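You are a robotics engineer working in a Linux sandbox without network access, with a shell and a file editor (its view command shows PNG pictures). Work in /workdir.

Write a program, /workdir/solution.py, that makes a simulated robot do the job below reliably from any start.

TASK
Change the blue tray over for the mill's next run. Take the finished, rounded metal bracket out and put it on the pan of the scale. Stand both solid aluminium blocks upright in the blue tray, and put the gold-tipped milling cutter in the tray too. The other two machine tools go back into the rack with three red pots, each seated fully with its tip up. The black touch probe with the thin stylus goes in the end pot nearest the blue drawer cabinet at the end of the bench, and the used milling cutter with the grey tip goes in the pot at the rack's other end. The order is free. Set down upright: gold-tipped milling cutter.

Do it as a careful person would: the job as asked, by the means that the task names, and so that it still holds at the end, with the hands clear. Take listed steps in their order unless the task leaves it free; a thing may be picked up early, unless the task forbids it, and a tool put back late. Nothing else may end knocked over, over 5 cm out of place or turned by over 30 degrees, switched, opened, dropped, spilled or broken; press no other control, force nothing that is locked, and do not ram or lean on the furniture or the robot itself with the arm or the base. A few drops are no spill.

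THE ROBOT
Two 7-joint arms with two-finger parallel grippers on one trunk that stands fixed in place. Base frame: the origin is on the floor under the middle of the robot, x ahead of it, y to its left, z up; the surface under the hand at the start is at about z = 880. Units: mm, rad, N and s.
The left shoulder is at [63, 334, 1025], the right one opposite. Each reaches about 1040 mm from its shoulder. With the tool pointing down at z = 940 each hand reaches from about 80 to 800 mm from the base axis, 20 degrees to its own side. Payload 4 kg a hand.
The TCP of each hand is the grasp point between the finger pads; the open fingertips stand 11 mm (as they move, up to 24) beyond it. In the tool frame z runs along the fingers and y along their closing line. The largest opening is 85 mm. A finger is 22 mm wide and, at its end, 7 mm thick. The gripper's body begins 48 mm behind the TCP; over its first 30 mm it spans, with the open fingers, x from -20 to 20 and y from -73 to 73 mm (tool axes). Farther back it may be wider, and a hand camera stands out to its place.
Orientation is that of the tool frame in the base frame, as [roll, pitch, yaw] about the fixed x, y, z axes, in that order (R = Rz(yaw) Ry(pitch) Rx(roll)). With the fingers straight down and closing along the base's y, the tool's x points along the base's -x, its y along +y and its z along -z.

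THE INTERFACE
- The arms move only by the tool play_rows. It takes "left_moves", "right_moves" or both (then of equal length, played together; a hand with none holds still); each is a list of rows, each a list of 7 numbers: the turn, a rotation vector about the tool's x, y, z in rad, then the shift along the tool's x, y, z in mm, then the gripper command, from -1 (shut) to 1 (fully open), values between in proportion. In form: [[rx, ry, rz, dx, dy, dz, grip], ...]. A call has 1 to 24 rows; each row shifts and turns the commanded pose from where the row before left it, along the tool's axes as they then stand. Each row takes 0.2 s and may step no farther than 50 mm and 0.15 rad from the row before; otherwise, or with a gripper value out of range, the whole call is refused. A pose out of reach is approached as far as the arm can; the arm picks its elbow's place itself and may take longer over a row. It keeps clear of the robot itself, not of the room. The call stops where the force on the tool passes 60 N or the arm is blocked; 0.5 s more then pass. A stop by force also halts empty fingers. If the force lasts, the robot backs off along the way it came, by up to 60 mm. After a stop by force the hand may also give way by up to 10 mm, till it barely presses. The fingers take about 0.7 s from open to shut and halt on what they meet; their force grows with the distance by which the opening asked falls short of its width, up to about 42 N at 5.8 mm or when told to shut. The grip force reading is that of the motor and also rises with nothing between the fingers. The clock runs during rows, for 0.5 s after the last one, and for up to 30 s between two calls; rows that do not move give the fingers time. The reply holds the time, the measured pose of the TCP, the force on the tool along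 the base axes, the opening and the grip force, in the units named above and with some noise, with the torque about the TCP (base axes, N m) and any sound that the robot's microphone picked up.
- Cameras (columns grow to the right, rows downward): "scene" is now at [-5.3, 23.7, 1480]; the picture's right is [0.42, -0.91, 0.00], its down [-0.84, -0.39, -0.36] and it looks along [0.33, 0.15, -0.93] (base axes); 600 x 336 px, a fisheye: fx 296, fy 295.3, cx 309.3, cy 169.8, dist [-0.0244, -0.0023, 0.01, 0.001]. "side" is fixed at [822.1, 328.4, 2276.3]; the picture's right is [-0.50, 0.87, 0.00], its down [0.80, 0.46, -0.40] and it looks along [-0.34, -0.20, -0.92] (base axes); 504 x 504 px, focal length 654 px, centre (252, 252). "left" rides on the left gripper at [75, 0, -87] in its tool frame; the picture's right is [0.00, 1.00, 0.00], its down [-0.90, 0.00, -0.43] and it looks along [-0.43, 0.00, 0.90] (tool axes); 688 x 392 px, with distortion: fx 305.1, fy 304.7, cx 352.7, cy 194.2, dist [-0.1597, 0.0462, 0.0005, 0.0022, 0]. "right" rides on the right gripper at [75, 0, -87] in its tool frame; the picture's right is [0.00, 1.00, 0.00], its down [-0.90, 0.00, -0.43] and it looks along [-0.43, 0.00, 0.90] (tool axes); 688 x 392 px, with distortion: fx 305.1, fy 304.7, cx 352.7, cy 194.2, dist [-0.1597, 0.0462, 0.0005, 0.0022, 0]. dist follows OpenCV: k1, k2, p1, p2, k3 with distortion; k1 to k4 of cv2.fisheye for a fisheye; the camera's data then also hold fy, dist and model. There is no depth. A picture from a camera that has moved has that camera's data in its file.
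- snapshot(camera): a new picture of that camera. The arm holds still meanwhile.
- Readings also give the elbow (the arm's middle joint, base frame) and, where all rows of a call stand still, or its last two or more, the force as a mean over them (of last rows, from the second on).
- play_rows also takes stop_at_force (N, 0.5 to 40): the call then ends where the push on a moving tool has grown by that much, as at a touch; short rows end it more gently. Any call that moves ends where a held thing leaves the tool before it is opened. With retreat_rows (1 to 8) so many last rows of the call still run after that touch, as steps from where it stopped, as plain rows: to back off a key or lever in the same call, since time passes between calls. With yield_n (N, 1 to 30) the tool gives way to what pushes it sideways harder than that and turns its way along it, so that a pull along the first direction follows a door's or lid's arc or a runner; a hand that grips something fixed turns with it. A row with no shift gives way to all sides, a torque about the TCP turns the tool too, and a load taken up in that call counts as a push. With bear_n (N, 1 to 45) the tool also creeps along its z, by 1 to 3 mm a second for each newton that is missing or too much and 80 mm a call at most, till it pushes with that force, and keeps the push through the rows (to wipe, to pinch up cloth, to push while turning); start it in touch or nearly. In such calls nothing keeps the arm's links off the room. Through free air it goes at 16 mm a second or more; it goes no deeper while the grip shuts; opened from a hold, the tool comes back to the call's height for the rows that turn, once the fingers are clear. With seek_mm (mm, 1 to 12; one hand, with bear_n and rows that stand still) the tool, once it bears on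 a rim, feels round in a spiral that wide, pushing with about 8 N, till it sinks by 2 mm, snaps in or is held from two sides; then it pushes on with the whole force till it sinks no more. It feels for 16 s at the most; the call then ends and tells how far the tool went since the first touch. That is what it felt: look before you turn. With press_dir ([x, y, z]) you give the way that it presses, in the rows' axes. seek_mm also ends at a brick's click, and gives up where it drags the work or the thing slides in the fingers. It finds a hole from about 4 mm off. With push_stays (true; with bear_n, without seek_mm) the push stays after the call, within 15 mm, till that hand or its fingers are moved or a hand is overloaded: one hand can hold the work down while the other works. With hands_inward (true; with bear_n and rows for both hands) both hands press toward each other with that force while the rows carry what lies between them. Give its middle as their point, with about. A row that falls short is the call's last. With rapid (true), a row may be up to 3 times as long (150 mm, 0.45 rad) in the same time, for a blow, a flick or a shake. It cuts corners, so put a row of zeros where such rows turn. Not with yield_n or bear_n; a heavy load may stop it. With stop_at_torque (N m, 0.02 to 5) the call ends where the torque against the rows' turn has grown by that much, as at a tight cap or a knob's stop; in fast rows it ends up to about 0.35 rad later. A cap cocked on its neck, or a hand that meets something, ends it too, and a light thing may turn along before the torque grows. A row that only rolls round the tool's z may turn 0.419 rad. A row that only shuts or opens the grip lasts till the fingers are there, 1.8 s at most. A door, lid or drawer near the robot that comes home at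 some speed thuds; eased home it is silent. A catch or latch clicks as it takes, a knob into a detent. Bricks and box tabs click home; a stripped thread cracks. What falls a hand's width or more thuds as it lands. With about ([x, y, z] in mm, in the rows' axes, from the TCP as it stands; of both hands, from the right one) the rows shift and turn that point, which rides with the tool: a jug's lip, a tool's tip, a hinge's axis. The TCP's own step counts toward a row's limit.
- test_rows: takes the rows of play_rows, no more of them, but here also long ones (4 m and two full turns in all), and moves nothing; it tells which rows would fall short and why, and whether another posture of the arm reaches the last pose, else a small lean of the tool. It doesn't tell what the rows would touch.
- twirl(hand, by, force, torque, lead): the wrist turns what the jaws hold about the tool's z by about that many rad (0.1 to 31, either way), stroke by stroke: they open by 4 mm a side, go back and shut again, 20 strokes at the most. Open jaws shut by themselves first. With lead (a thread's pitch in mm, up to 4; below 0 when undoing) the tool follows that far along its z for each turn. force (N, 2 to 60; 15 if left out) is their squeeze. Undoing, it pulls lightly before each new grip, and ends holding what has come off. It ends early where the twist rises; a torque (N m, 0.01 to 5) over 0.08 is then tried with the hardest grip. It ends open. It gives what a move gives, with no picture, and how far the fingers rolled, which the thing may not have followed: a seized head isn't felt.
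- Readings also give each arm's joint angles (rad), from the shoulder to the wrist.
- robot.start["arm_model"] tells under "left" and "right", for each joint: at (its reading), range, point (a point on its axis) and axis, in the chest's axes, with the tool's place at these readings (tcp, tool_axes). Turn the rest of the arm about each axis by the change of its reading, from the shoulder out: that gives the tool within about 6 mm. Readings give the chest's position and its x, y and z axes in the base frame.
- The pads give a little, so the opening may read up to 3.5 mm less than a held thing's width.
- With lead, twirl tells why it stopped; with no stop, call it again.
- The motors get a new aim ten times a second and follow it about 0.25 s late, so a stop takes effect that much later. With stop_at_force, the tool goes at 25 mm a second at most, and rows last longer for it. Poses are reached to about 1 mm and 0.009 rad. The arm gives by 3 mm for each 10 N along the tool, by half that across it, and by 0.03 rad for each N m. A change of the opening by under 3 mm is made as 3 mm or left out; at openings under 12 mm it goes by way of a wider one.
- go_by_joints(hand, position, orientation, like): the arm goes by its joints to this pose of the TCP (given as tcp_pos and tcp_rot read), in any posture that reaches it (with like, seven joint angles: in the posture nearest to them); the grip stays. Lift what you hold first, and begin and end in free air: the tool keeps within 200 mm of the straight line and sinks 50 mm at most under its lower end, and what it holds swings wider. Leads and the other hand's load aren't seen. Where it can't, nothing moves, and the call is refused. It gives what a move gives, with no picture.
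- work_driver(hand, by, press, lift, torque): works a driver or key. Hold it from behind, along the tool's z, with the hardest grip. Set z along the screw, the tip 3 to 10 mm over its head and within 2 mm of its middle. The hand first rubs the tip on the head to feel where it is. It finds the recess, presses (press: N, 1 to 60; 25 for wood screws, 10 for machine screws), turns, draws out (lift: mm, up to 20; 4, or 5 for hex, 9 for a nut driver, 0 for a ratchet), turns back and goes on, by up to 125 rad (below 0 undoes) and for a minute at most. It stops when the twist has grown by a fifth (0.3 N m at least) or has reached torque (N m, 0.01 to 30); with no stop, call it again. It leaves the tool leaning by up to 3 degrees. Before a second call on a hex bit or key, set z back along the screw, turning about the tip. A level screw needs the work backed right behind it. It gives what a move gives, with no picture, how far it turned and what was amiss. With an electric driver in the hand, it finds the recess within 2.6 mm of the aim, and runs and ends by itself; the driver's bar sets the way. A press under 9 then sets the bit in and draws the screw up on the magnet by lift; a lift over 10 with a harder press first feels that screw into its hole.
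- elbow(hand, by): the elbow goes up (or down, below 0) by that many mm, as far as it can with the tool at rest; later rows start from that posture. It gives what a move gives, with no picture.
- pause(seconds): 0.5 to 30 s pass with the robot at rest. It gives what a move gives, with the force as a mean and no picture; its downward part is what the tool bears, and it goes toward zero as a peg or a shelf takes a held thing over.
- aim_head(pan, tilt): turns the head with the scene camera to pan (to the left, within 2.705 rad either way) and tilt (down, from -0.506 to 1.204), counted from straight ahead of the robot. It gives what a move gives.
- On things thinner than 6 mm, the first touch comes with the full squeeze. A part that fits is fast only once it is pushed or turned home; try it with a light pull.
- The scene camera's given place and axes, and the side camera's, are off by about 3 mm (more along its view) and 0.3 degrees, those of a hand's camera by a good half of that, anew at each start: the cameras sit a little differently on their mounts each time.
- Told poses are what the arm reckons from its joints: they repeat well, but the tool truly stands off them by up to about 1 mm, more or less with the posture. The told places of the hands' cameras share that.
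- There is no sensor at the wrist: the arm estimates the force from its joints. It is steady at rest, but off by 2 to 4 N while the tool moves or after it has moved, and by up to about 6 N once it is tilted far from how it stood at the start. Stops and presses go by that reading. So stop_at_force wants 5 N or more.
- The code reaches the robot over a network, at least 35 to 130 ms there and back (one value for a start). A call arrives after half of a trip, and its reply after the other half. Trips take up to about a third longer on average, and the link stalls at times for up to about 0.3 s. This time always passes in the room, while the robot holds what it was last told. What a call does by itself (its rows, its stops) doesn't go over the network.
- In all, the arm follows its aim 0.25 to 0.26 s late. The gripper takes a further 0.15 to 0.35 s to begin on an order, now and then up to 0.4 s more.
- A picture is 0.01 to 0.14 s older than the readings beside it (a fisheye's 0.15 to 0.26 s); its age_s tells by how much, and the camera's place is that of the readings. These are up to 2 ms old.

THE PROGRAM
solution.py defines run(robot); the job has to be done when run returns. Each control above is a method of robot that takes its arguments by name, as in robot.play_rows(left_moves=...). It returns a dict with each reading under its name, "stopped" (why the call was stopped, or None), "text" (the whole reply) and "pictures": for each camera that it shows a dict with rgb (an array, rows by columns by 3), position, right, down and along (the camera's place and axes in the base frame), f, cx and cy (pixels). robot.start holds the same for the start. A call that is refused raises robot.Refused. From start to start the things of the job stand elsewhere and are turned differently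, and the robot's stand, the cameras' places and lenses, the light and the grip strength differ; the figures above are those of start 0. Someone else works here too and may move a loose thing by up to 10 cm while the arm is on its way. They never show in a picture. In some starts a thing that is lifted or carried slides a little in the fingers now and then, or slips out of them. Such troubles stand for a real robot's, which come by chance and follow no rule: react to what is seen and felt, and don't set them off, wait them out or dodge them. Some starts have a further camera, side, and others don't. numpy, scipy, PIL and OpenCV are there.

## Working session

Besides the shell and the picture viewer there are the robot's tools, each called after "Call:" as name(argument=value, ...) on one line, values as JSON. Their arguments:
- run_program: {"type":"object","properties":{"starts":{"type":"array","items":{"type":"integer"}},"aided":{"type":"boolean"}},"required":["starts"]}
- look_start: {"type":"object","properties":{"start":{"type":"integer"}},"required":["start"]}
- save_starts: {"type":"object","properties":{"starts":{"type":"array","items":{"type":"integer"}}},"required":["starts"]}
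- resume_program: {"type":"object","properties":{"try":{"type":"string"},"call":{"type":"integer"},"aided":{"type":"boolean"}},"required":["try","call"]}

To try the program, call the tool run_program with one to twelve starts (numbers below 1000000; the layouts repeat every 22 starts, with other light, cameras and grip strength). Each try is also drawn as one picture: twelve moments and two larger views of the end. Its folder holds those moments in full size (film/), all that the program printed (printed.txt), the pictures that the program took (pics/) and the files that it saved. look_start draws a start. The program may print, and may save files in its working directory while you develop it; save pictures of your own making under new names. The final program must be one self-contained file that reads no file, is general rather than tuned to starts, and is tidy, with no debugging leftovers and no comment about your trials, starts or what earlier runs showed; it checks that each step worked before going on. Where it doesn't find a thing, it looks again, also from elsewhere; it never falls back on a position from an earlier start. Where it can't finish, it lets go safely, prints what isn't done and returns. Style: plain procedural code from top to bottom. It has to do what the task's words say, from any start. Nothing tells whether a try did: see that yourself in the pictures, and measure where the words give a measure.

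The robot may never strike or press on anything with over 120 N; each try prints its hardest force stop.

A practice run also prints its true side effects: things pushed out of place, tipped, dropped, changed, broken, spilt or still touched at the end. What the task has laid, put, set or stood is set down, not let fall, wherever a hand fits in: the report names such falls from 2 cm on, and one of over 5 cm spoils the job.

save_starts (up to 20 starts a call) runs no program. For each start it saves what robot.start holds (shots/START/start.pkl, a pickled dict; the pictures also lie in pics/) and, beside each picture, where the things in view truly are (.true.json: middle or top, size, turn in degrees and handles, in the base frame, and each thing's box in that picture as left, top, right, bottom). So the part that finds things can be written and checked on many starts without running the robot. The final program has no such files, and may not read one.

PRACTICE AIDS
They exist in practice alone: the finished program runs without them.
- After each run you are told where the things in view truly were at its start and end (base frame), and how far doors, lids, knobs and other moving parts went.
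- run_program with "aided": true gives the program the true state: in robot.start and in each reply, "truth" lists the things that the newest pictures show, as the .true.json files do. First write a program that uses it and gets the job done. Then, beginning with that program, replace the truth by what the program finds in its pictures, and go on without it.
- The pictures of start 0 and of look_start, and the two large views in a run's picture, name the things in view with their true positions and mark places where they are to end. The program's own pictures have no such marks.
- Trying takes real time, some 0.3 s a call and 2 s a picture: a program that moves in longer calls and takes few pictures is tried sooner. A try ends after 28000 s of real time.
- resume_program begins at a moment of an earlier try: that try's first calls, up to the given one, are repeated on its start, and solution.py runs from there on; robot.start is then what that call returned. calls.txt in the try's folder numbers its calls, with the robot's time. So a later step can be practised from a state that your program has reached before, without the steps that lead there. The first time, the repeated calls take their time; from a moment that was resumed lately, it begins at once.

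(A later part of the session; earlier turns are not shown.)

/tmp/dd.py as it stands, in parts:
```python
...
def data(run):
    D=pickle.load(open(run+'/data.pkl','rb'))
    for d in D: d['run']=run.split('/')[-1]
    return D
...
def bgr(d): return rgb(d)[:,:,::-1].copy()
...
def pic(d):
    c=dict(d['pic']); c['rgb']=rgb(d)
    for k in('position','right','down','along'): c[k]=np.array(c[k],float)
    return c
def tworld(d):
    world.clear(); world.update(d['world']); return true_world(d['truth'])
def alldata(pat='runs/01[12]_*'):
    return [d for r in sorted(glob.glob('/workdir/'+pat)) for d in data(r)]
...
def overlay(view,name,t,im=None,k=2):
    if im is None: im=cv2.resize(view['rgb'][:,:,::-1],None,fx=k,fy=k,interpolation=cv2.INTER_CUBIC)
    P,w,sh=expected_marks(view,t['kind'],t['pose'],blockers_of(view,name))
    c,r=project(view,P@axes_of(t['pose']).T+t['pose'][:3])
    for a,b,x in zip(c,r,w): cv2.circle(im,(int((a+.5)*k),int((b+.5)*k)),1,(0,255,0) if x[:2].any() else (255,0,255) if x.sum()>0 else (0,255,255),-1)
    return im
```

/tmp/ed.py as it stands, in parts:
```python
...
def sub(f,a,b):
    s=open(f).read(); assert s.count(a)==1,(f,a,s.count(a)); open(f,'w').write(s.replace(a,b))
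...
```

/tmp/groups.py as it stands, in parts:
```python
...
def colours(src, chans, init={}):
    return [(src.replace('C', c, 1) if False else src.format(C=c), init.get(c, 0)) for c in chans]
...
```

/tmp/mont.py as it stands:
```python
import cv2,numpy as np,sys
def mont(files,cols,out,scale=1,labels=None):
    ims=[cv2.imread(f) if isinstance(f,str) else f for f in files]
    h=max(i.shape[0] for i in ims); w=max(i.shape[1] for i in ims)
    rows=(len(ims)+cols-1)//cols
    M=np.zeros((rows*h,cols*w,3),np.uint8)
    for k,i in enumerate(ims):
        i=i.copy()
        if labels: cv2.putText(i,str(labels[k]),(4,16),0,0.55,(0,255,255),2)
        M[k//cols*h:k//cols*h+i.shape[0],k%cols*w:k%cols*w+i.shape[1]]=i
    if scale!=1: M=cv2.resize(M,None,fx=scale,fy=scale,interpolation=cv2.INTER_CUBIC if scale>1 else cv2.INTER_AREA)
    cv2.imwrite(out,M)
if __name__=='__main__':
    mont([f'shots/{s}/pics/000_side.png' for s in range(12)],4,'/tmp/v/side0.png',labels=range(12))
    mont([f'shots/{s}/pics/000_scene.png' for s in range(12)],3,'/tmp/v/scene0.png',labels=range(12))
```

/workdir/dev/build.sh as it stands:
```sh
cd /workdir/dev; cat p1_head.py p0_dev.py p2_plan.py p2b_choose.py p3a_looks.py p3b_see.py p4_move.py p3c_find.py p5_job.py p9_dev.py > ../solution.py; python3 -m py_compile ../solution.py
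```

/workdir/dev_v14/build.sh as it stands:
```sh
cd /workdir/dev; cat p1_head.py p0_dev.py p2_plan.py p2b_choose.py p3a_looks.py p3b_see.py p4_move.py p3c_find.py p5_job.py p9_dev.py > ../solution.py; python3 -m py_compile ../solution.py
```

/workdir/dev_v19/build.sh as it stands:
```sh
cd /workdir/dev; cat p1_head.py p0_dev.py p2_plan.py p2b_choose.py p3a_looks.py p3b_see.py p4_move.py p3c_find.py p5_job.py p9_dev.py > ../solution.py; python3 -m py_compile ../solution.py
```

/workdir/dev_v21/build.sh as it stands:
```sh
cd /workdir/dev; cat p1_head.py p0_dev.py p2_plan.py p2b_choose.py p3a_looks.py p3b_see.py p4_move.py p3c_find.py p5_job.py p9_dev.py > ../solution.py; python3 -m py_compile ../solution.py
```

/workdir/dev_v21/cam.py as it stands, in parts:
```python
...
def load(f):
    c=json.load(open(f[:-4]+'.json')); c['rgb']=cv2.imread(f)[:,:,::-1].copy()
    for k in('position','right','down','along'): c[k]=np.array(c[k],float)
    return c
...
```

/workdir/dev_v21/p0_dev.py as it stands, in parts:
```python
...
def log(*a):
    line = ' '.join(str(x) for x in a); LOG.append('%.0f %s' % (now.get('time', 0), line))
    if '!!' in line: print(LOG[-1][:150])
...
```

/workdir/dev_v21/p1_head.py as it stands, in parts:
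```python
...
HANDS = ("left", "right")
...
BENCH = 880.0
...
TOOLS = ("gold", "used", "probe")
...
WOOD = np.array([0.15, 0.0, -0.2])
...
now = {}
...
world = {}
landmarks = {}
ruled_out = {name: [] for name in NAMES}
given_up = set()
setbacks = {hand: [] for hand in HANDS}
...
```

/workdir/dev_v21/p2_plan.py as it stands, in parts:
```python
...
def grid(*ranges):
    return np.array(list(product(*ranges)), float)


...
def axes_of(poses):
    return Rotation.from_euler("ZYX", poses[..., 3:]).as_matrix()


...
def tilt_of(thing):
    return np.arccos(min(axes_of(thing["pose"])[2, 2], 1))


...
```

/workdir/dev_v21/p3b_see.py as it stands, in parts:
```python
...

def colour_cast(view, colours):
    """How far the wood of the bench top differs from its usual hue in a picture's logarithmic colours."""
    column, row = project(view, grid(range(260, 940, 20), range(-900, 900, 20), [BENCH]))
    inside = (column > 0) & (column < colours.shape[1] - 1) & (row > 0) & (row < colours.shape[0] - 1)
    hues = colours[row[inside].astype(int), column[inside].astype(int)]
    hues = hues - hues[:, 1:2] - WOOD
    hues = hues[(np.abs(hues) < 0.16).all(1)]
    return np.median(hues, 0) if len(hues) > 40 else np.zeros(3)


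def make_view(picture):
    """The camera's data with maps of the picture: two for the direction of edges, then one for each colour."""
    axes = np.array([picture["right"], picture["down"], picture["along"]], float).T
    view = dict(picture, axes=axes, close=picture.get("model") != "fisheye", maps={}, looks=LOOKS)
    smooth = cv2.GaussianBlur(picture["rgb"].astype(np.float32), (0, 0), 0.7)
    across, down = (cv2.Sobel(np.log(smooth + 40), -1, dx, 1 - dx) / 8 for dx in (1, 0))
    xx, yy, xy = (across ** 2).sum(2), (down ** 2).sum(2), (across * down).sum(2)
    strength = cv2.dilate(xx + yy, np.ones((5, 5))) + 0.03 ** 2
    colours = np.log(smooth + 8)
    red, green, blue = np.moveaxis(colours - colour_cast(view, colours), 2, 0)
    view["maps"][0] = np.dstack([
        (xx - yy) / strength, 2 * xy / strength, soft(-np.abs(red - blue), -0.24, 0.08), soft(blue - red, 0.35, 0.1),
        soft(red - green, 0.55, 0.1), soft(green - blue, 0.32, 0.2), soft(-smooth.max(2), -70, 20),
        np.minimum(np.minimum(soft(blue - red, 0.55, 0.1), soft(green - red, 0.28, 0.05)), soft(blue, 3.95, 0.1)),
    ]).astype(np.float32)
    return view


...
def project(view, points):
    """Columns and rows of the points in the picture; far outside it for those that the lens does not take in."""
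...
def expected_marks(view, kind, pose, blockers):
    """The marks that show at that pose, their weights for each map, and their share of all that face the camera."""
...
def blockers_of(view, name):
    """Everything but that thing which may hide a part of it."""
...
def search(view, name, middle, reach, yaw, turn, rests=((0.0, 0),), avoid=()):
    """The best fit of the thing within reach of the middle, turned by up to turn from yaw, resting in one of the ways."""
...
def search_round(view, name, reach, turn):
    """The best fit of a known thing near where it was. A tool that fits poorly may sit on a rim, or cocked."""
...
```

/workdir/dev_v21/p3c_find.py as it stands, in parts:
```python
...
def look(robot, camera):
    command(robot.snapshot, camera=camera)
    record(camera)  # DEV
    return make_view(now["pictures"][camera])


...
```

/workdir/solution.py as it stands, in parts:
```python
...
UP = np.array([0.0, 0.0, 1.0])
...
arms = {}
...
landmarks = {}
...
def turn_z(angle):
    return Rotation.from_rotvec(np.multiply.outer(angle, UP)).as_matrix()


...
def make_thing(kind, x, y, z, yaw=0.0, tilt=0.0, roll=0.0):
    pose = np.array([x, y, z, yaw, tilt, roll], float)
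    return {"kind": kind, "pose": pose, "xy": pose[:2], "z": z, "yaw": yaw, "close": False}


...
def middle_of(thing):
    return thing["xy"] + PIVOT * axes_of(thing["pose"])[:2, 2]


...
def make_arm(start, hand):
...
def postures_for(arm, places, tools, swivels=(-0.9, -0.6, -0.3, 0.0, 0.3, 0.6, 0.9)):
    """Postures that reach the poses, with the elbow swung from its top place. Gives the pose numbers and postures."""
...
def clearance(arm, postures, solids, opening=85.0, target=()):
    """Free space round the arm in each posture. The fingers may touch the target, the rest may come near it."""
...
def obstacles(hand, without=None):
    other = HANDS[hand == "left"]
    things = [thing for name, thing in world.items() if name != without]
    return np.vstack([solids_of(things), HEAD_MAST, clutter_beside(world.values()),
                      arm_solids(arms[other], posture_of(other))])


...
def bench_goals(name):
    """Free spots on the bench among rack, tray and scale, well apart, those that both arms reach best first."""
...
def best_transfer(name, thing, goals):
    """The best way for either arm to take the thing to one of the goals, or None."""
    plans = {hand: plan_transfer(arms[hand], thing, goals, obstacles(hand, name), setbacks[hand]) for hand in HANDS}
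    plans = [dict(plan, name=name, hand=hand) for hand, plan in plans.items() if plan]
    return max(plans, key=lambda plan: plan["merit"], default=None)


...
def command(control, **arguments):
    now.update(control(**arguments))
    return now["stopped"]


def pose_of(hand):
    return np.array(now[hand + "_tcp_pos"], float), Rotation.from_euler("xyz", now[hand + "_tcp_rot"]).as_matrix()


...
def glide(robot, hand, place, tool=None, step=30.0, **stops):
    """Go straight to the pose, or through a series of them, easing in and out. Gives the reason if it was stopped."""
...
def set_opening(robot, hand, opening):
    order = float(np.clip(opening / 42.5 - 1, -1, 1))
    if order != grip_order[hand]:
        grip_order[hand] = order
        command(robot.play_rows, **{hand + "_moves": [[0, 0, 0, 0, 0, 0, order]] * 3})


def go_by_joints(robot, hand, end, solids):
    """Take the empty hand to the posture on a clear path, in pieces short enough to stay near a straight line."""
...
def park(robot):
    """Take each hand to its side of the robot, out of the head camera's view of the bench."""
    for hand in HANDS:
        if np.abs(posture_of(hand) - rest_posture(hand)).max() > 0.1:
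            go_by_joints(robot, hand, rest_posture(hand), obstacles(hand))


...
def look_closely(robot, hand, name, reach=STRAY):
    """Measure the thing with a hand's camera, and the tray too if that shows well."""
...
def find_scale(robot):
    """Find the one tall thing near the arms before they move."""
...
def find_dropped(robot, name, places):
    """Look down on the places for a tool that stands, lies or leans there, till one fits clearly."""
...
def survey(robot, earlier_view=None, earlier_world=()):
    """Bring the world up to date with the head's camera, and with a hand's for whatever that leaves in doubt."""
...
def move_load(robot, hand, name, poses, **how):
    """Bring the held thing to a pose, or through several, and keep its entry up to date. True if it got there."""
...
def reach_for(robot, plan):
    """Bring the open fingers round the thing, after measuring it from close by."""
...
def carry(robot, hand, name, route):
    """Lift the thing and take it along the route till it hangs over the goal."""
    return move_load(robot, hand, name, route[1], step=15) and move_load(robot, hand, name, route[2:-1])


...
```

```bash
cd /workdir; cat > /tmp/b1.py <<'E'
exec(open('/tmp/dd.py').read())
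D=data('/workdir/runs/021_start506')
E=data('/workdir/runs/021_start511')
ims=[]
for d,n in ((D[8],'bracket'),(D[10],'bracket'),(E[37],None),(E[40],None)):
    v=make_view(pic(d)); now.update(d['now']); world.clear(); world.update(d['world'])
    im=bgr(d)
    ims.append(im)
cv2.imwrite('/tmp/v/a.png',np.vstack([np.hstack(ims[:2]),np.hstack(ims[2:])]))
E
python3 /tmp/b1.py
```

```text
(no output)
```

View /tmp/v/a.png

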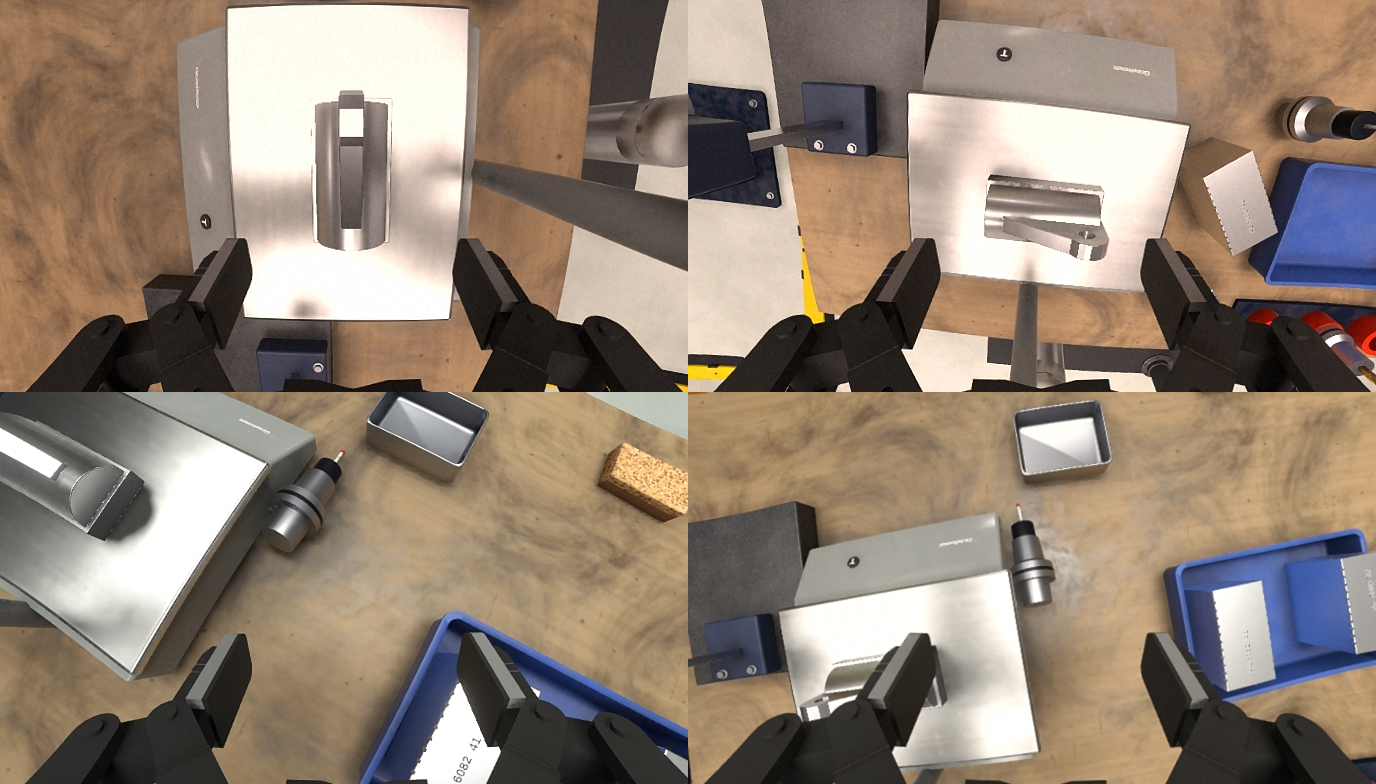

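```bash
cd /workdir; cat > /tmp/b2.py <<'E'
exec(open('/tmp/dd.py').read())
D=[d for p in ('runs/014_*','runs/019_*','runs/021_*') for d in alldata(p) if d['tag']=='look_closely bracket' and 'bracket' in d['world']]
print(len(D))
out=[]
for d in D:
    v=make_view(pic(d)); now.update(d['now']); world.clear(); world.update(d['world'])
    near=search_round(v,'bracket',10,0.06)
    if world['bracket']['z']<900 and len(out)%3: 
        out.append(None); continue
    far=search(v,'bracket',near['xy'],130,near['yaw'],0.8,avoid=[near['xy']+o for o in grid((-20,0,20),(-20,0,20))])
    out.append((d,near,far))
out=[o for o in out if o]
pickle.dump(out,open('/tmp/b2.pkl','wb'))
for z in (0,1):
    o=[x for x in out if (x[1]['z']>900)==z]
    print(np.sort([x[1]['score'] for x in o])); print(np.sort([x[2]['score'] for x in o]))
E
time python3 /tmp/b2.py
```

```text
137
[0.49 0.52 0.54 0.55 0.56 0.56 0.57 0.58 0.58 0.58 0.59 0.59 0.59 0.59 0.59 0.6  0.6  0.6  0.6  0.6  0.6  0.6  0.6  0.61 0.61 0.62 0.62 0.63 0.63]
[0.16 0.16 0.17 0.17 0.17 0.17 0.18 0.19 0.2  0.21 0.21 0.22 0.22 0.23 0.27 0.3  0.31 0.31 0.32 0.33 0.33 0.36 0.36 0.36 0.37 0.37 0.38 0.41 0.44]
[0.16 0.23 0.29 0.39 0.43 0.44 0.44 0.45 0.45 0.45 0.45 0.46 0.46 0.46 0.51 0.52 0.53 0.54 0.54 0.54 0.54 0.55 0.55 0.55 0.55 0.56 0.56 0.56 0.56 0.56 0.57 0.57 0.57 0.58 0.58 0.58 0.59 0.59 0.6  0.6  0.6  0.6  0.6
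 0.61 0.61 0.61 0.63]
[0.22 0.33 0.36 0.37 0.37 0.39 0.39 0.39 0.39 0.39 0.39 0.4  0.4  0.4  0.4  0.4  0.4  0.41 0.41 0.41 0.41 0.41 0.41 0.41 0.41 0.42 0.42 0.42 0.42 0.42 0.42 0.43 0.43 0.43 0.43 0.43 0.43 0.44 0.44 0.45 0.45 0.46 0.46
 0.46 0.47 0.47 0.48]
real	3m4.777s
user	3m2.485s
sys	0m0.611s
```

```bash
cd /workdir; cat > /tmp/b3.py <<'E'
exec(open('/tmp/dd.py').read())
out=pickle.load(open('/tmp/b2.pkl','rb'))
out.sort(key=lambda x:x[1]['score'])
ims=[]
for d,near,far in out[:6]+out[-3:]:
    v=make_view(pic(d)); now.update(d['now']); world.clear(); world.update(d['world'])
    im=overlay(v,'bracket',near,k=2)
    c,r=project(v,near['pose'][None,:3]+[0,0,40]); c,r=int(c[0]*2),int(r[0]*2)
    im=cv2.copyMakeBorder(im,250,250,250,250,0)[r+50:r+450,c+25:c+475].copy()
    P,w,sh=expected_marks(v,'bracket',near['pose'],blockers_of(v,'bracket'))
    cc,rr=project(v,P@axes_of(near['pose']).T+near['pose'][:3])
    val=cv2.remap(v['maps'][0],cc[None].astype('f'),rr[None].astype('f'),1)[0]*w
    cv2.putText(im,'%s %.2f e%.2f g%.2f'%(d['run'],near['score'],val[:,:2].sum(),val[:,2].sum()),(5,20),0,.6,(0,0,255),2)
    ims.append(im)
cv2.imwrite('/tmp/v/a.png',np.vstack([np.hstack(ims[i:i+3]) for i in (0,3,6)]))
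E
python3 /tmp/b3.py
```

```text
(no output)
```

View /tmp/v/a.png

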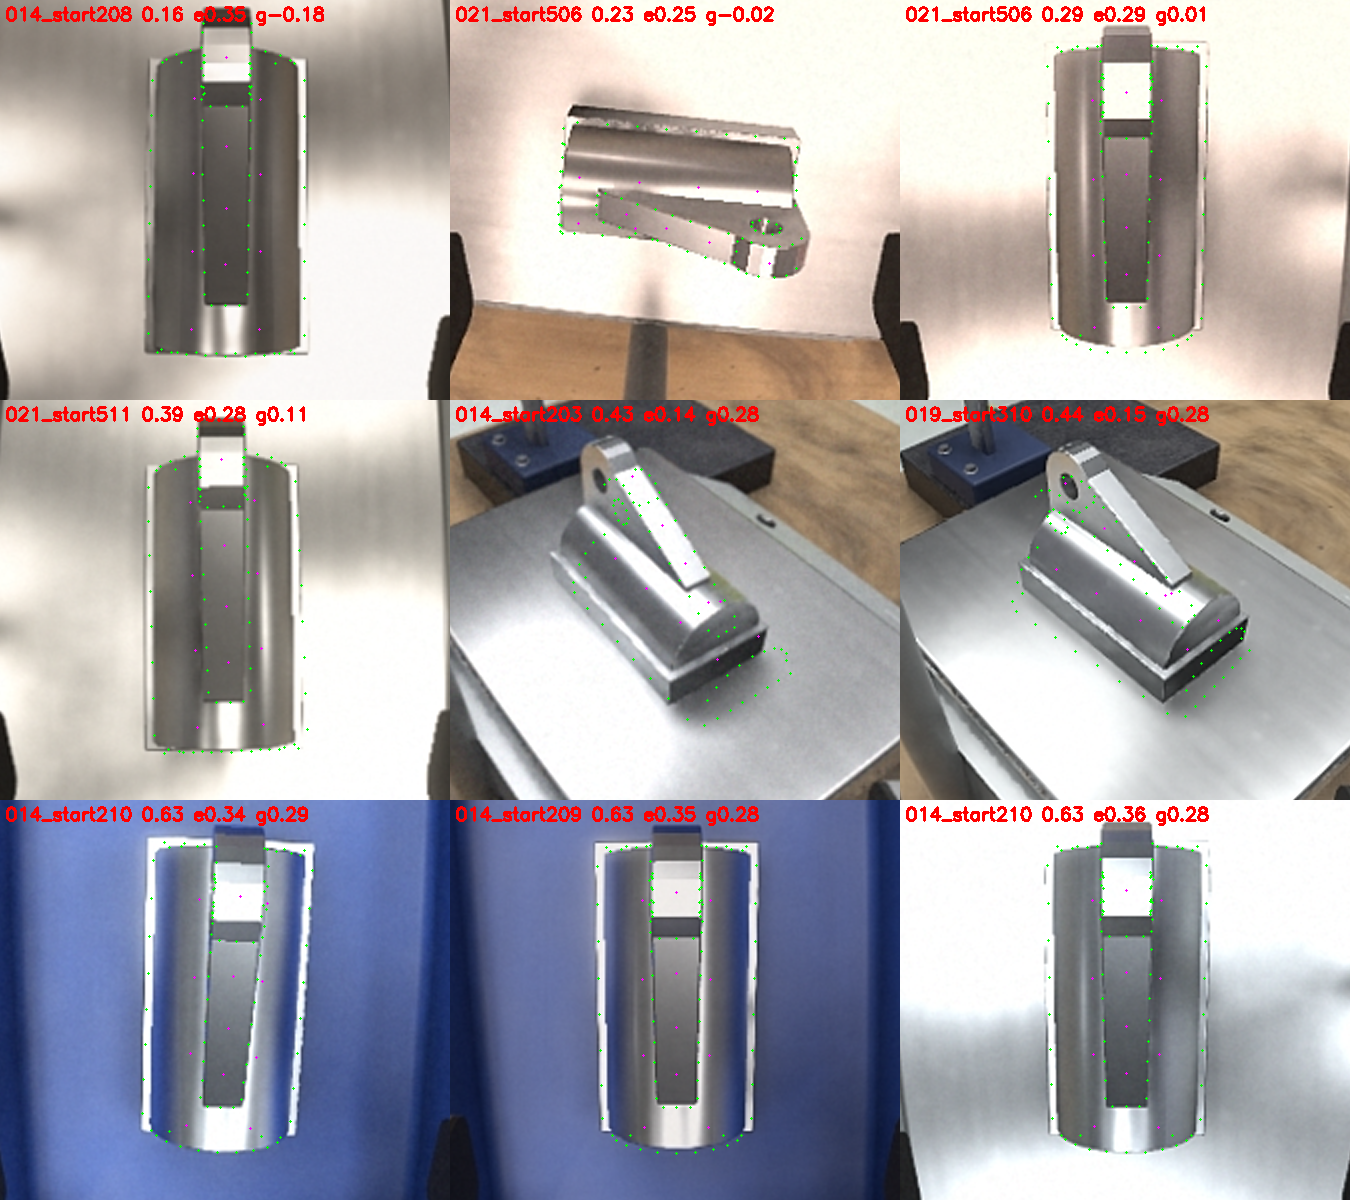

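```bash
cd /workdir; cat > /tmp/b4.py <<'E'
exec(open('/tmp/dd.py').read())
out=pickle.load(open('/tmp/b2.pkl','rb'))
out.sort(key=lambda x:x[1]['score'])
for d,near,far in out[:4]+out[8::8]:
    v=make_view(pic(d)); now.update(d['now']); world.clear(); world.update(d['world'])
    smooth = cv2.GaussianBlur(v["rgb"].astype(np.float32), (0, 0), 0.7); colours=np.log(smooth+8)
    column, row = project(v, grid(range(260, 940, 20), range(-900, 900, 20), [BENCH]))
    inside = (column > 0) & (column < colours.shape[1] - 1) & (row > 0) & (row < colours.shape[0] - 1)
    hues = colours[row[inside].astype(int), column[inside].astype(int)]
    hues = hues - hues[:, 1:2] - WOOD
    ok=(np.abs(hues) < 0.16).all(1)
    w=(hues[:,0]-hues[:,2]>-0.1)
    P,ww,sh=expected_marks(v,'bracket',near['pose'],blockers_of(v,'bracket')); P=P[ww[:,2]>0]
    cc,rr=project(v,P@axes_of(near['pose']).T+near['pose'][:3]); c=colours[rr.astype(int),cc.astype(int)]
    print(d['run'],d['cam'],len(hues),ok.sum(),'cast',colour_cast(v,colours),'warm',w.sum(),np.median(hues[w],0),'bracket',np.median(c-c[:,1:2],0))
E
python3 /tmp/b4.py
```

```text
014_start208 left 943 808 cast [-0.08  0.    0.11] warm 336 [ 0.06  0.   -0.06] bracket [ 0.05  0.   -0.05]
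021_start506 left 1336 983 cast [-0.02  0.    0.11] warm 489 [ 0.1   0.   -0.07] bracket [ 0.09  0.   -0.05]
021_start506 left 995 857 cast [0.01 0.   0.09] warm 433 [ 0.11  0.   -0.06] bracket [ 0.11  0.   -0.04]
021_start511 left 958 756 cast [-0.06  0.    0.08] warm 370 [ 0.03  0.   -0.06] bracket [ 0.02  0.   -0.04]
019_start310 left 1396 629 cast [-0.02  0.   -0.01] warm 512 [-0.01  0.   -0.01] bracket [-0.02  0.    0.01]
019_start303 left 1071 448 cast [ 0.01  0.   -0.03] warm 402 [ 0.01  0.   -0.04] bracket [-0.    0.   -0.01]
019_start309 left 1236 498 cast [-0.06  0.    0.06] warm 181 [-0.05  0.    0.03] bracket [-0.08  0.    0.08]
014_start207 left 941 361 cast [-0.01  0.    0.02] warm 316 [-0.01  0.    0.02] bracket [-0.02  0.    0.04]
019_start301 left 674 368 cast [ 0.05  0.   -0.05] warm 306 [ 0.06  0.   -0.06] bracket [ 0.04  0.   -0.03]
019_start307 right 776 395 cast [ 0.06  0.   -0.06] warm 407 [ 0.06  0.   -0.06] bracket [ 0.04  0.   -0.  ]
014_start211 right 1229 522 cast [ 0.05  0.   -0.  ] warm 475 [ 0.05  0.   -0.01] bracket [0.04 0.   0.02]
019_start302 left 885 463 cast [-0.02  0.    0.  ] warm 432 [-0.02  0.    0.  ] bracket [-0.03  0.    0.04]
014_start209 left 872 468 cast [ 0.02  0.   -0.02] warm 381 [ 0.03  0.   -0.03] bracket [0.01 0.   0.01]
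```

```bash
cd /workdir; cat > /tmp/b5.py <<'E'
exec(open('/tmp/dd.py').read())
import collections
H=collections.defaultdict(list)
for p in ('runs/014_*','runs/019_*','runs/021_*'):
  for d in alldata(p):
    v=pic(d); v['axes']=np.array([v["right"], v["down"], v["along"]], float).T; v['close']=v.get('model')!='fisheye'
    colours=np.log(cv2.GaussianBlur(v["rgb"].astype(np.float32), (0, 0), 0.7)+8)
    column, row = project(v, grid(range(260, 940, 20), range(-900, 900, 20), [BENCH]))
    inside = (column > 0) & (column < colours.shape[1] - 1) & (row > 0) & (row < colours.shape[0] - 1)
    hues = colours[row[inside].astype(int), column[inside].astype(int)]
    H[d['run'],d['cam']].append(hues - hues[:, 1:2] - WOOD)
def old(h):
    h=h[(np.abs(h)<.16).all(1)]; return np.median(h,0) if len(h)>40 else np.zeros(3)
def one(h,c=.04,w=.13):
    h=h[(np.abs(h-[c,0,-c])<w).all(1)]; return np.median(h,0) if len(h)>40 else np.zeros(3)
def two(h):
    c=one(h); h=h[(np.abs(h-c)<.08).all(1)]; return np.median(h,0) if len(h)>40 else c
ref={k:np.median([two(h) for h in v],0) for k,v in H.items()}
R=np.array(list(ref.values())); print(np.percentile(R,[0,5,50,95,100],axis=0))
for n,f in dict(old=old,one=one,one2=lambda h:one(h,.05,.15),two=two).items():
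    e=np.array([ (f(h)-ref[k])@[1,0,-1] for k,v in H.items() for h in v]); print(n,np.percentile(e,[0,.5,2,50,98,99.5,100]).round(3),(np.abs(e)>.08).sum(),len(e))
E
python3 /tmp/b5.py
```

```text
[[-0.07  0.   -0.11]
 [-0.05  0.   -0.07]
 [ 0.    0.   -0.01]
 [ 0.07  0.    0.06]
 [ 0.1   0.    0.1 ]]
old [-0.34 -0.29 -0.16 -0.01  0.03  0.08  0.15] 92 1688
one [-0.21 -0.12 -0.06 -0.    0.04  0.1   0.15] 38 1688
one2 [-0.21 -0.13 -0.07 -0.    0.04  0.1   0.15] 44 1688
two [-0.21 -0.14 -0.05  0.    0.04  0.1   0.15] 40 1688
```

```bash
cd /workdir; cat > /tmp/e1.py <<'E'
exec(open('/tmp/ed.py').read())
sub('p3b_see.py','''def colour_cast(view, colours):
    """How far the wood of the bench top differs from its usual hue in a picture's logarithmic colours."""''','''def colour_cast(camera, view, colours):
    """How far the wood of the bench top, in all of this camera's pictures so far, differs from its usual hue."""''')
sub('p3b_see.py','''    hues = hues[(np.abs(hues) < 0.16).all(1)]
    return np.median(hues, 0) if len(hues) > 40 else np.zeros(3)
''','''    wood_hues[camera] = np.vstack([wood_hues[camera], hues[(np.abs(hues - [0.04, 0, -0.04]) < 0.13).all(1)]])
    return np.median(wood_hues[camera], 0)
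''')
sub('p3b_see.py','def make_view(picture):','def make_view(camera, picture):')
sub('p3b_see.py','colour_cast(view, colours), 2','colour_cast(camera, view, colours), 2')
sub('p3c_find.py','make_view(now["pictures"][camera])','make_view(camera, now["pictures"][camera])')
sub('p1_head.py','landmarks = {}\n','landmarks = {}\nwood_hues = {camera: np.zeros((40, 3)) for camera in (*HANDS, "scene")}\n')
E
cat /tmp/ed.py; python3 /tmp/e1.py
cat >> /tmp/dd.py <<'E'
_mv=make_view; _casts={}
def view_of(d):
    """a view with the cast pooled over the run's earlier pictures of that camera"""
    key=(d['run'],d['cam'])
    if key not in _casts:
        wood_hues[d['cam']]=np.zeros((40,3))
        for e in [e for e in data('/workdir/runs/'+d['run']) if e['cam']==d['cam']][:5]: _mv(d['cam'],pic(e))
        _casts[key]=wood_hues[d['cam']]
    wood_hues[d['cam']]=_casts[key]
    return _mv(d['cam'],pic(d))
def setup(d):
    W=tworld(d); world.update(W); now.update(d['now']); return view_of(d),W
def use(d):
    now.update(d['now']); world.clear(); world.update(d['world']); return view_of(d)
E
cat > /tmp/b6.py <<'E'
exec(open('/tmp/dd.py').read())
D=[d for d in alldata('runs/020_*') if d['tag'].startswith('look_closely') and d['tag'].split()[-1] in TOOLS and d['tag'].split()[-1] in d['world'] and tilt_of(d['world'][d['tag'].split()[-1]])>1.45]
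ims=[]
for d in D:
    v=use(d); t=world[d['tag'].split()[-1]]
    m=t['pose'][:3]+axes_of(t['pose'])[:,2]*70; far=np.linalg.norm(m-v['position'])
    c,r=project(v,m[None]); c,r=int(c[0]),int(r[0])
    if 90<c<600 and 90<r<300: ims.append((far,cv2.resize(bgr(d)[r-90:r+90,c-90:c+90],None,fx=2.5,fy=2.5,interpolation=cv2.INTER_CUBIC)))
ims.sort(key=lambda x:x[0]); print(len(ims)); ims=[x[1] for x in ims[::max(len(ims)//6,1)][:6]]
cv2.imwrite('/tmp/v/a.png',np.vstack([np.hstack(ims[i:i+3]) for i in (0,3)]))
E
python3 /tmp/b6.py
```

```text
import os; os.chdir('/workdir/dev')
def sub(f,a,b):
    s=open(f).read(); assert s.count(a)==1,(f,a,s.count(a)); open(f,'w').write(s.replace(a,b))
def cut(f,a,b,new):
    s=open(f).read(); i=s.index(a); j=s.index(b,i) if b else len(s); open(f,'w').write(s[:i]+new+s[j:])
37
```

View /tmp/v/a.png

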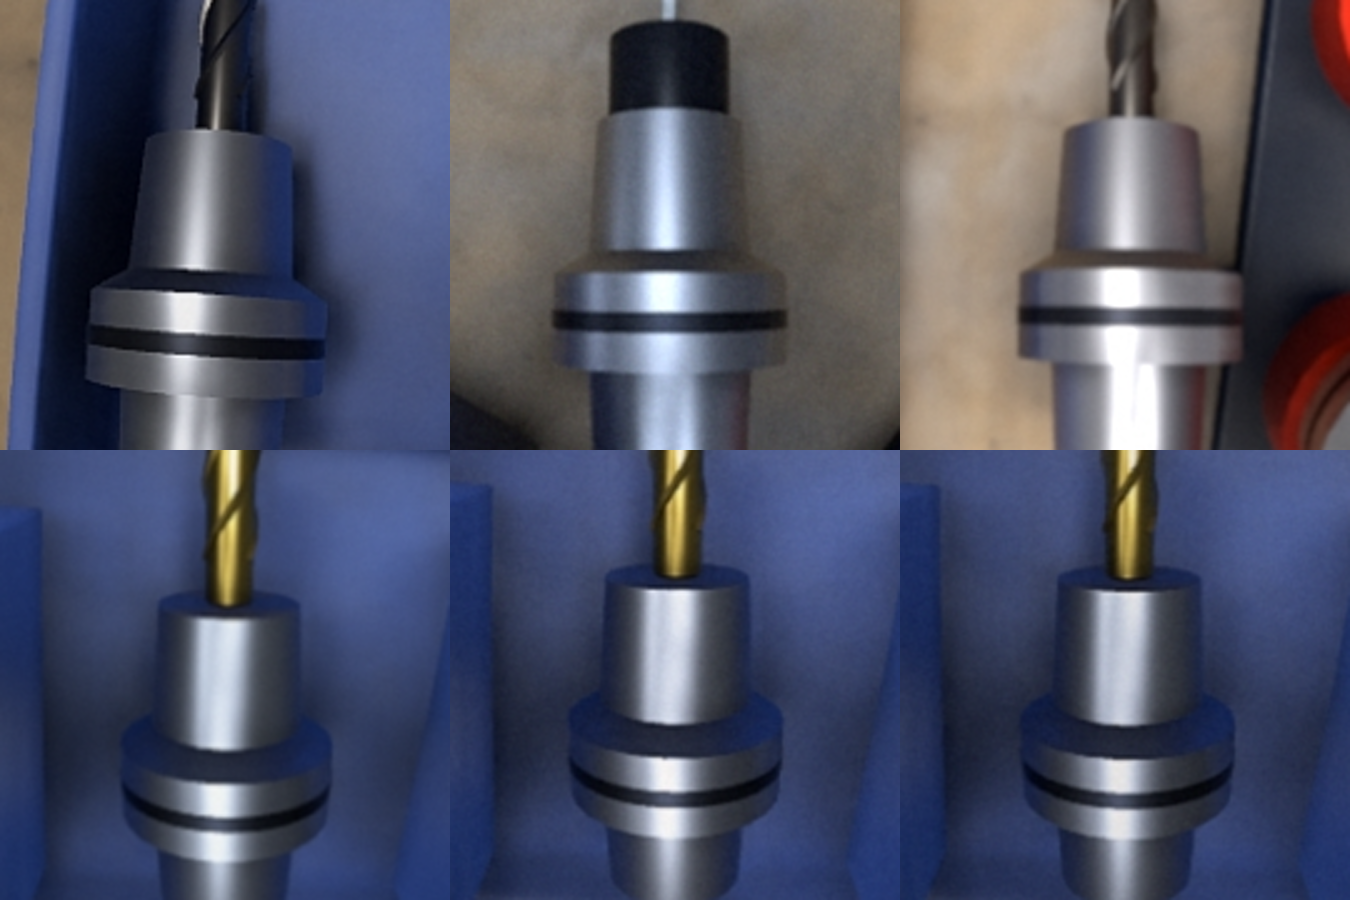

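```bash
cd /workdir; cat > dev/ex_pinch.py <<'E'


def tool_truth(name):
    return next((t for t in now['truth'] if name in TOOLS and t['name'].startswith({'used': 'used', 'probe': 'touch', 'gold': 'gold'}[name])), None)
def tell(robot, hand, name, tag):
    command(robot.snapshot, camera=hand); t = tool_truth(name)
    print(tag, t and (t['centre'], t.get('tilt', 0)), pose_of(hand)[0], now[hand + '_force'], now[hand + '_gripper_width'], now[hand + '_grip_force'])
def job(robot):
    now.update(robot.start)
    arms.update({hand: make_arm(robot.start, hand) for hand in HANDS})
    find_scale(robot); park(robot); landmarks['cabinet'] = np.array([500., -1500])
    command(robot.aim_head, pan=0.1, tilt=0.9)
    seen = survey(robot)
    name = 'gold'
    world['tmp'] = make_thing('block', *world['tray']['xy'], BENCH); del world['tmp']
    goals = bench_goals(name); plan = best_transfer(name, world[name], goals[:3]); hand = plan['hand']
    reach_for(robot, plan); set_opening(robot, hand, 0)
    carry(robot, hand, name, plan['route'])
    across = pose_of(hand)[1][:, 1]; yaw = np.arctan2(across[0], -across[1])
    world[name] = make_thing(name, *world[name]['pose'][:3], yaw)
    move_load(robot, hand, name, np.r_[world[name]['xy'] - 40 * turn_z(yaw)[:2, 0], BENCH + 20, yaw, 0.8, 0], step=10)
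    set_opening(robot, hand, 60); place, tool = pose_of(hand); glide(robot, hand, place + 150 * UP); set_opening(robot, hand, 85)
    xy = middle_of(world.pop(name)); park(robot)
    find_dropped(robot, name, [xy])
    for depth in (49, 47):
        t = world[name]; axes = axes_of(t['pose']); print('fit', t['pose'])
        tools = np.array([axes @ np.c_[np.cross(s * UP, [1, 0, 0]), s * UP, [1, 0, 0]] for s in (1, -1)])
        place = t['pose'][:3] + axes @ [-depth, 0, 43]
        best = None
        for h in HANDS:
            n, P = postures_for(arms[h], place - 105 * tools[:, :, 2], tools)
            if len(n):
                c = clearance(arms[h], P, obstacles(h)) - 10 * np.abs(P[:, [2, 4]]).sum(1); i = c.argmax()
                if best is None or c[i] > best[0]: best = (c[i], h, P[i], tools[n[i]])
        _, hand, P, tool = best
        go_by_joints(robot, hand, P, obstacles(hand)); look_closely(robot, hand, name)
        t = world[name]; place = t['pose'][:3] + axes_of(t['pose']) @ [-depth, 0, 43]
        set_opening(robot, hand, 53); glide(robot, hand, place - 40 * tool[:, 2], tool); glide(robot, hand, place, tool, step=5, stop_at_force=10); tell(robot, hand, name, 'down')
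        set_opening(robot, hand, 0); tell(robot, hand, name, 'shut')
        glide(robot, hand, place + 40 * tool[:, 0], step=5); tell(robot, hand, name, 'side')
        glide(robot, hand, place + 40 * tool[:, 0] + 25 * np.r_[tool[:2, 1], 0], step=5); tell(robot, hand, name, 'along')
        glide(robot, hand, place, step=5); tell(robot, hand, name, 'back')
        glide(robot, hand, place + 15 * UP, step=5); tell(robot, hand, name, 'up15')
        glide(robot, hand, place + 30 * UP, step=5); command(robot.pause, seconds=3); tell(robot, hand, name, 'up30')
        glide(robot, hand, place, step=5, stop_at_force=7); set_opening(robot, hand, 53); glide(robot, hand, place - 105 * tool[:, 2]); set_opening(robot, hand, 85)
        look_closely(robot, hand, name); park(robot)
E
sh dev/build.sh; cat dev/ex_pinch.py >> solution.py
```

```text
(no output)
```

Call:
run_program(starts=[502,503], aided=true)

```text
start 502: the program ran to its end; ended at 265 s after 114 calls; force stops 0; side effects: new cutter tipped; picture: runs/022_start502/film.png
truly, at the start (base frame, mm): milled bracket middle [522.0, -100.0, 932.0], turned 90.0 degrees; parts scale pan top [532.0, 430.0, 985.0], turned 90.0 degrees; aluminium block middle [249.0, 231.0, 930.0], turned -73.0 degrees; parts tray top [522.0, -100.0, 884.0], turned 92.0 degrees; aluminium block middle [407.0, 169.0, 930.0], turned -172.0 degrees; used milling cutter middle [701.0, 28.0, 951.0], turned -180.0 degrees; right tool rack pot top [240.0, 20.0, 892.0], turned 90.0 degrees; touch probe middle [630.0, 146.0, 958.0], turned -62.0 degrees; left tool rack pot top [240.0, -220.0, 892.0], turned 90.0 degrees; gold-tipped milling cutter middle [240.0, -100.0, 964.0], turned 90.0 degrees; parts tray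 middle [522.0, -100.0, 910.0], turned 92.0 degrees; oil brush middle [280.0, -450.0, 979.0], turned 90.0 degrees; parts scale middle [552.0, 430.0, 1090.0], turned 90.0 degrees; brush pot middle [280.0, -450.0, 935.0], turned 90.0 degrees; oil dish middle [450.0, -430.0, 898.0], turned 90.0 degrees
truly, at the end (base frame, mm): milled bracket middle [522.0, -100.0, 932.0], turned 90.0 degrees; parts scale pan top [532.0, 430.0, 985.0], turned 90.0 degrees; aluminium block middle [249.0, 231.0, 930.0], turned -73.0 degrees; parts tray top [522.0, -100.0, 884.0], turned 92.0 degrees; aluminium block middle [407.0, 169.0, 930.0], turned -172.0 degrees; used milling cutter middle [701.0, 28.0, 951.0], turned -180.0 degrees; right tool rack pot top [240.0, 20.0, 892.0], turned 90.0 degrees; touch probe middle [630.0, 146.0, 958.0], turned -62.0 degrees; left tool rack pot top [240.0, -220.0, 892.0], turned 90.0 degrees; gold-tipped milling cutter middle [386.0, -76.0, 905.0], turned -34.0 degrees; measuring jug middle [300.0, -650.0, 952.0], turned 110.0 degrees; oil brush middle [280.0, -450.0, 979.0], turned 90.0 degrees; lid middle [310.0, -860.0, 1063.0], turned 90.0 degrees; brush pot middle [280.0, -450.0, 935.0], turned 90.0 degrees; coolant concentrate bottle middle [310.0, -860.0, 974.0], turned 90.0 degrees
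132      !! fallen gold score 0.49 share 1.00 [344.8  -11.94 923.42  -1.06   1.82  -0.  ] err [-33.2   60.06  76.42]
132      !! fallen gold score 0.43 share 1.00 [370.54 -75.76 860.96   0.     0.19   0.16] err [-7.46 -3.76 13.96]
fit [344.8  -11.94 923.42  -1.06   1.82  -0.  ]
down ([379.0, -70.0, 906.0], 104) [373.2 -57.8 951.9] [0.6, -0.7, 5.8] 53.5 1.1
shut ([380.0, -71.0, 905.0], 105) [372.8 -58.  956.9] [1.3, 1.3, 11.7] 27.7 38.7
side ([362.0, -81.0, 906.0], 106) [337.9 -78.7 957.5] [1.4, -1.5, 26.5] 26.4 39.2
along ([355.0, -76.0, 908.0], 100) [325.7 -69.8 957.1] [3.6, -19.2, 32.8] 26.4 38.8
back ([378.0, -64.0, 906.0], 105) [370.5 -50.2 957.3] [-1.4, -8.7, 51.7] 26.7 38.9
up15 ([378.0, -64.0, 905.0], 105) [370.9 -51.  957.3] [-5.0, 2.2, 42.5] 26.7 38.7
up30 ([379.0, -69.0, 906.0], 106) [371.8 -56.1 957.5] [2.0, 0.3, 3.1] 26.7 38.8
fit [347.56  -8.98 921.89  -1.08   1.78   0.  ]
down ([380.0, -69.0, 905.0], 105) [369.1 -56.7 958.6] [-0.9, -2.1, 0.8] 53.1 0.2
shut ([379.0, -69.0, 905.0], 105) [369.4 -56.7 959.3] [-0.3, -3.3, 1.0] 26.1 38.2
side ([361.0, -79.0, 906.0], 106) [333.8 -76.  959.8] [4.2, -1.0, 4.2] 24.4 38.6
along ([350.0, -60.0, 906.0], 105) [322.5 -56.7 959.9] [2.2, -7.9, 6.2] 24.4 38.3
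back ([377.0, -63.0, 906.0], 106) [363.7 -53.3 963.2] [-8.7, 1.8, 15.6] 24.1 38.3
up15 ([386.0, -66.0, 906.0], 106) [373.4 -56.5 963.5] [-4.1, -2.1, -4.7] 23.8 38.1
up30 ([388.0, -75.0, 906.0], 106) [371.8 -56.9 984.2] [0.6, -2.5, 0.0] 0.0 29.0
sim 265 s, real 245 s, 10 pictures

start 503: the program ran to its end; ended at 264 s after 116 calls; force stops 0; side effects: new cutter tipped; picture: runs/022_start503/film.png
truly, at the start (base frame, mm): milled bracket middle [470.0, -49.0, 932.0], turned 90.0 degrees; parts scale pan top [480.0, 481.0, 985.0], turned 90.0 degrees; aluminium block middle [223.0, 322.0, 930.0], turned 83.0 degrees; parts tray top [470.0, -49.0, 884.0], turned 92.0 degrees; aluminium block middle [373.0, 195.0, 930.0], turned 35.0 degrees; used milling cutter middle [737.0, -49.0, 951.0], turned -13.0 degrees; right tool rack pot top [240.0, -30.0, 892.0], turned 90.0 degrees; touch probe middle [650.0, 139.0, 958.0], turned 35.0 degrees; left tool rack pot top [240.0, -270.0, 892.0], turned 90.0 degrees; gold-tipped milling cutter middle [240.0, -150.0, 964.0], turned 90.0 degrees; oil brush middle [280.0, -500.0, 979.0], turned 90.0 degrees; brush pot middle [280.0, -500.0, 935.0], turned 90.0 degrees; oil dish middle [450.0, -480.0, 898.0], turned 90.0 degrees; parts scale middle [500.0, 481.0, 1090.0], turned 90.0 degrees; parts tray middle [470.0, -49.0, 910.0], turned 92.0 degrees; measuring jug middle [300.0, -700.0, 952.0], turned 110.0 degrees
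truly, at the end (base frame, mm): milled bracket middle [470.0, -49.0, 932.0], turned 90.0 degrees; parts scale pan top [480.0, 481.0, 985.0], turned 90.0 degrees; aluminium block middle [225.0, 324.0, 930.0], turned 84.0 degrees; parts tray top [470.0, -49.0, 884.0], turned 92.0 degrees; aluminium block middle [373.0, 195.0, 930.0], turned 35.0 degrees; used milling cutter middle [737.0, -49.0, 951.0], turned -13.0 degrees; right tool rack pot top [240.0, -30.0, 892.0], turned 90.0 degrees; touch probe middle [650.0, 139.0, 958.0], turned 35.0 degrees; left tool rack pot top [240.0, -270.0, 892.0], turned 90.0 degrees; gold-tipped milling cutter middle [206.0, 198.0, 905.0], turned -84.0 degrees; oil brush middle [280.0, -500.0, 979.0], turned 90.0 degrees; measuring jug middle [300.0, -700.0, 952.0], turned 110.0 degrees; brush pot middle [280.0, -500.0, 935.0], turned 90.0 degrees; lid middle [310.0, -910.0, 1063.0], turned 90.0 degrees
137      !! fallen gold score 0.49 share 1.00 [252.78 137.45 923.58   2.14   1.82  -0.  ] err [ 39.78 -58.55  76.58]
137      !! fallen gold score 0.36 share 1.00 [239.15 154.03 878.91   2.16   0.58  -0.  ] err [ 26.15 -41.97  31.91]
fit [252.78 137.45 923.58   2.14   1.82  -0.  ]
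down ([213.0, 196.0, 906.0], 106) [223.6 183.4 960.6] [2.1, -2.2, -0.5] 53.1 0.2
shut ([213.0, 196.0, 906.0], 105) [222.7 184.1 961. ] [-0.9, -0.4, 1.8] 25.2 28.4
side ([229.0, 205.0, 906.0], 104) [256.3 204.8 961.2] [-3.2, -2.8, 5.2] 24.0 28.7
along ([244.0, 185.0, 906.0], 105) [270.9 185.6 961.6] [-1.8, 2.3, 4.5] 23.7 29.0
back ([215.0, 186.0, 906.0], 106) [229.1 178.7 964.4] [5.1, -4.1, 9.4] 23.1 28.2
up15 ([209.0, 198.0, 906.0], 106) [218.7 186.2 970.7] [0.7, -0.1, -0.2] 0.0 20.9
up30 ([209.0, 198.0, 906.0], 106) [223.6 183.7 990.6] [0.0, -0.6, 1.3] 0.0 20.6
fit [253.28 143.8  924.08   2.21   1.83  -0.  ]
down ([210.0, 199.0, 906.0], 106) [222.5 185.9 958.6] [0.6, -1.8, 2.0] 53.1 0.1
shut ([212.0, 198.0, 906.0], 104) [221.3 186.9 959.5] [-1.2, 0.5, 3.5] 26.4 28.5
side ([229.0, 207.0, 906.0], 105) [254.  208.1 960.5] [-6.5, -5.8, 11.8] 24.3 29.1
along ([243.0, 191.0, 905.0], 105) [269.  193.  959.9] [-3.5, 4.3, 11.4] 24.3 28.6
back ([219.0, 189.0, 906.0], 106) [228.6 180.3 962.5] [7.1, -7.5, 15.2] 24.3 28.5
up15 ([205.0, 200.0, 906.0], 106) [215.8 190.8 963.6] [3.0, -1.0, -5.0] 23.7 28.4
up30 ([206.0, 199.0, 906.0], 106) [219.5 187.8 979.8] [1.2, -1.0, 0.3] 0.0 23.0
sim 264 s, real 235 s, 10 pictures
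```

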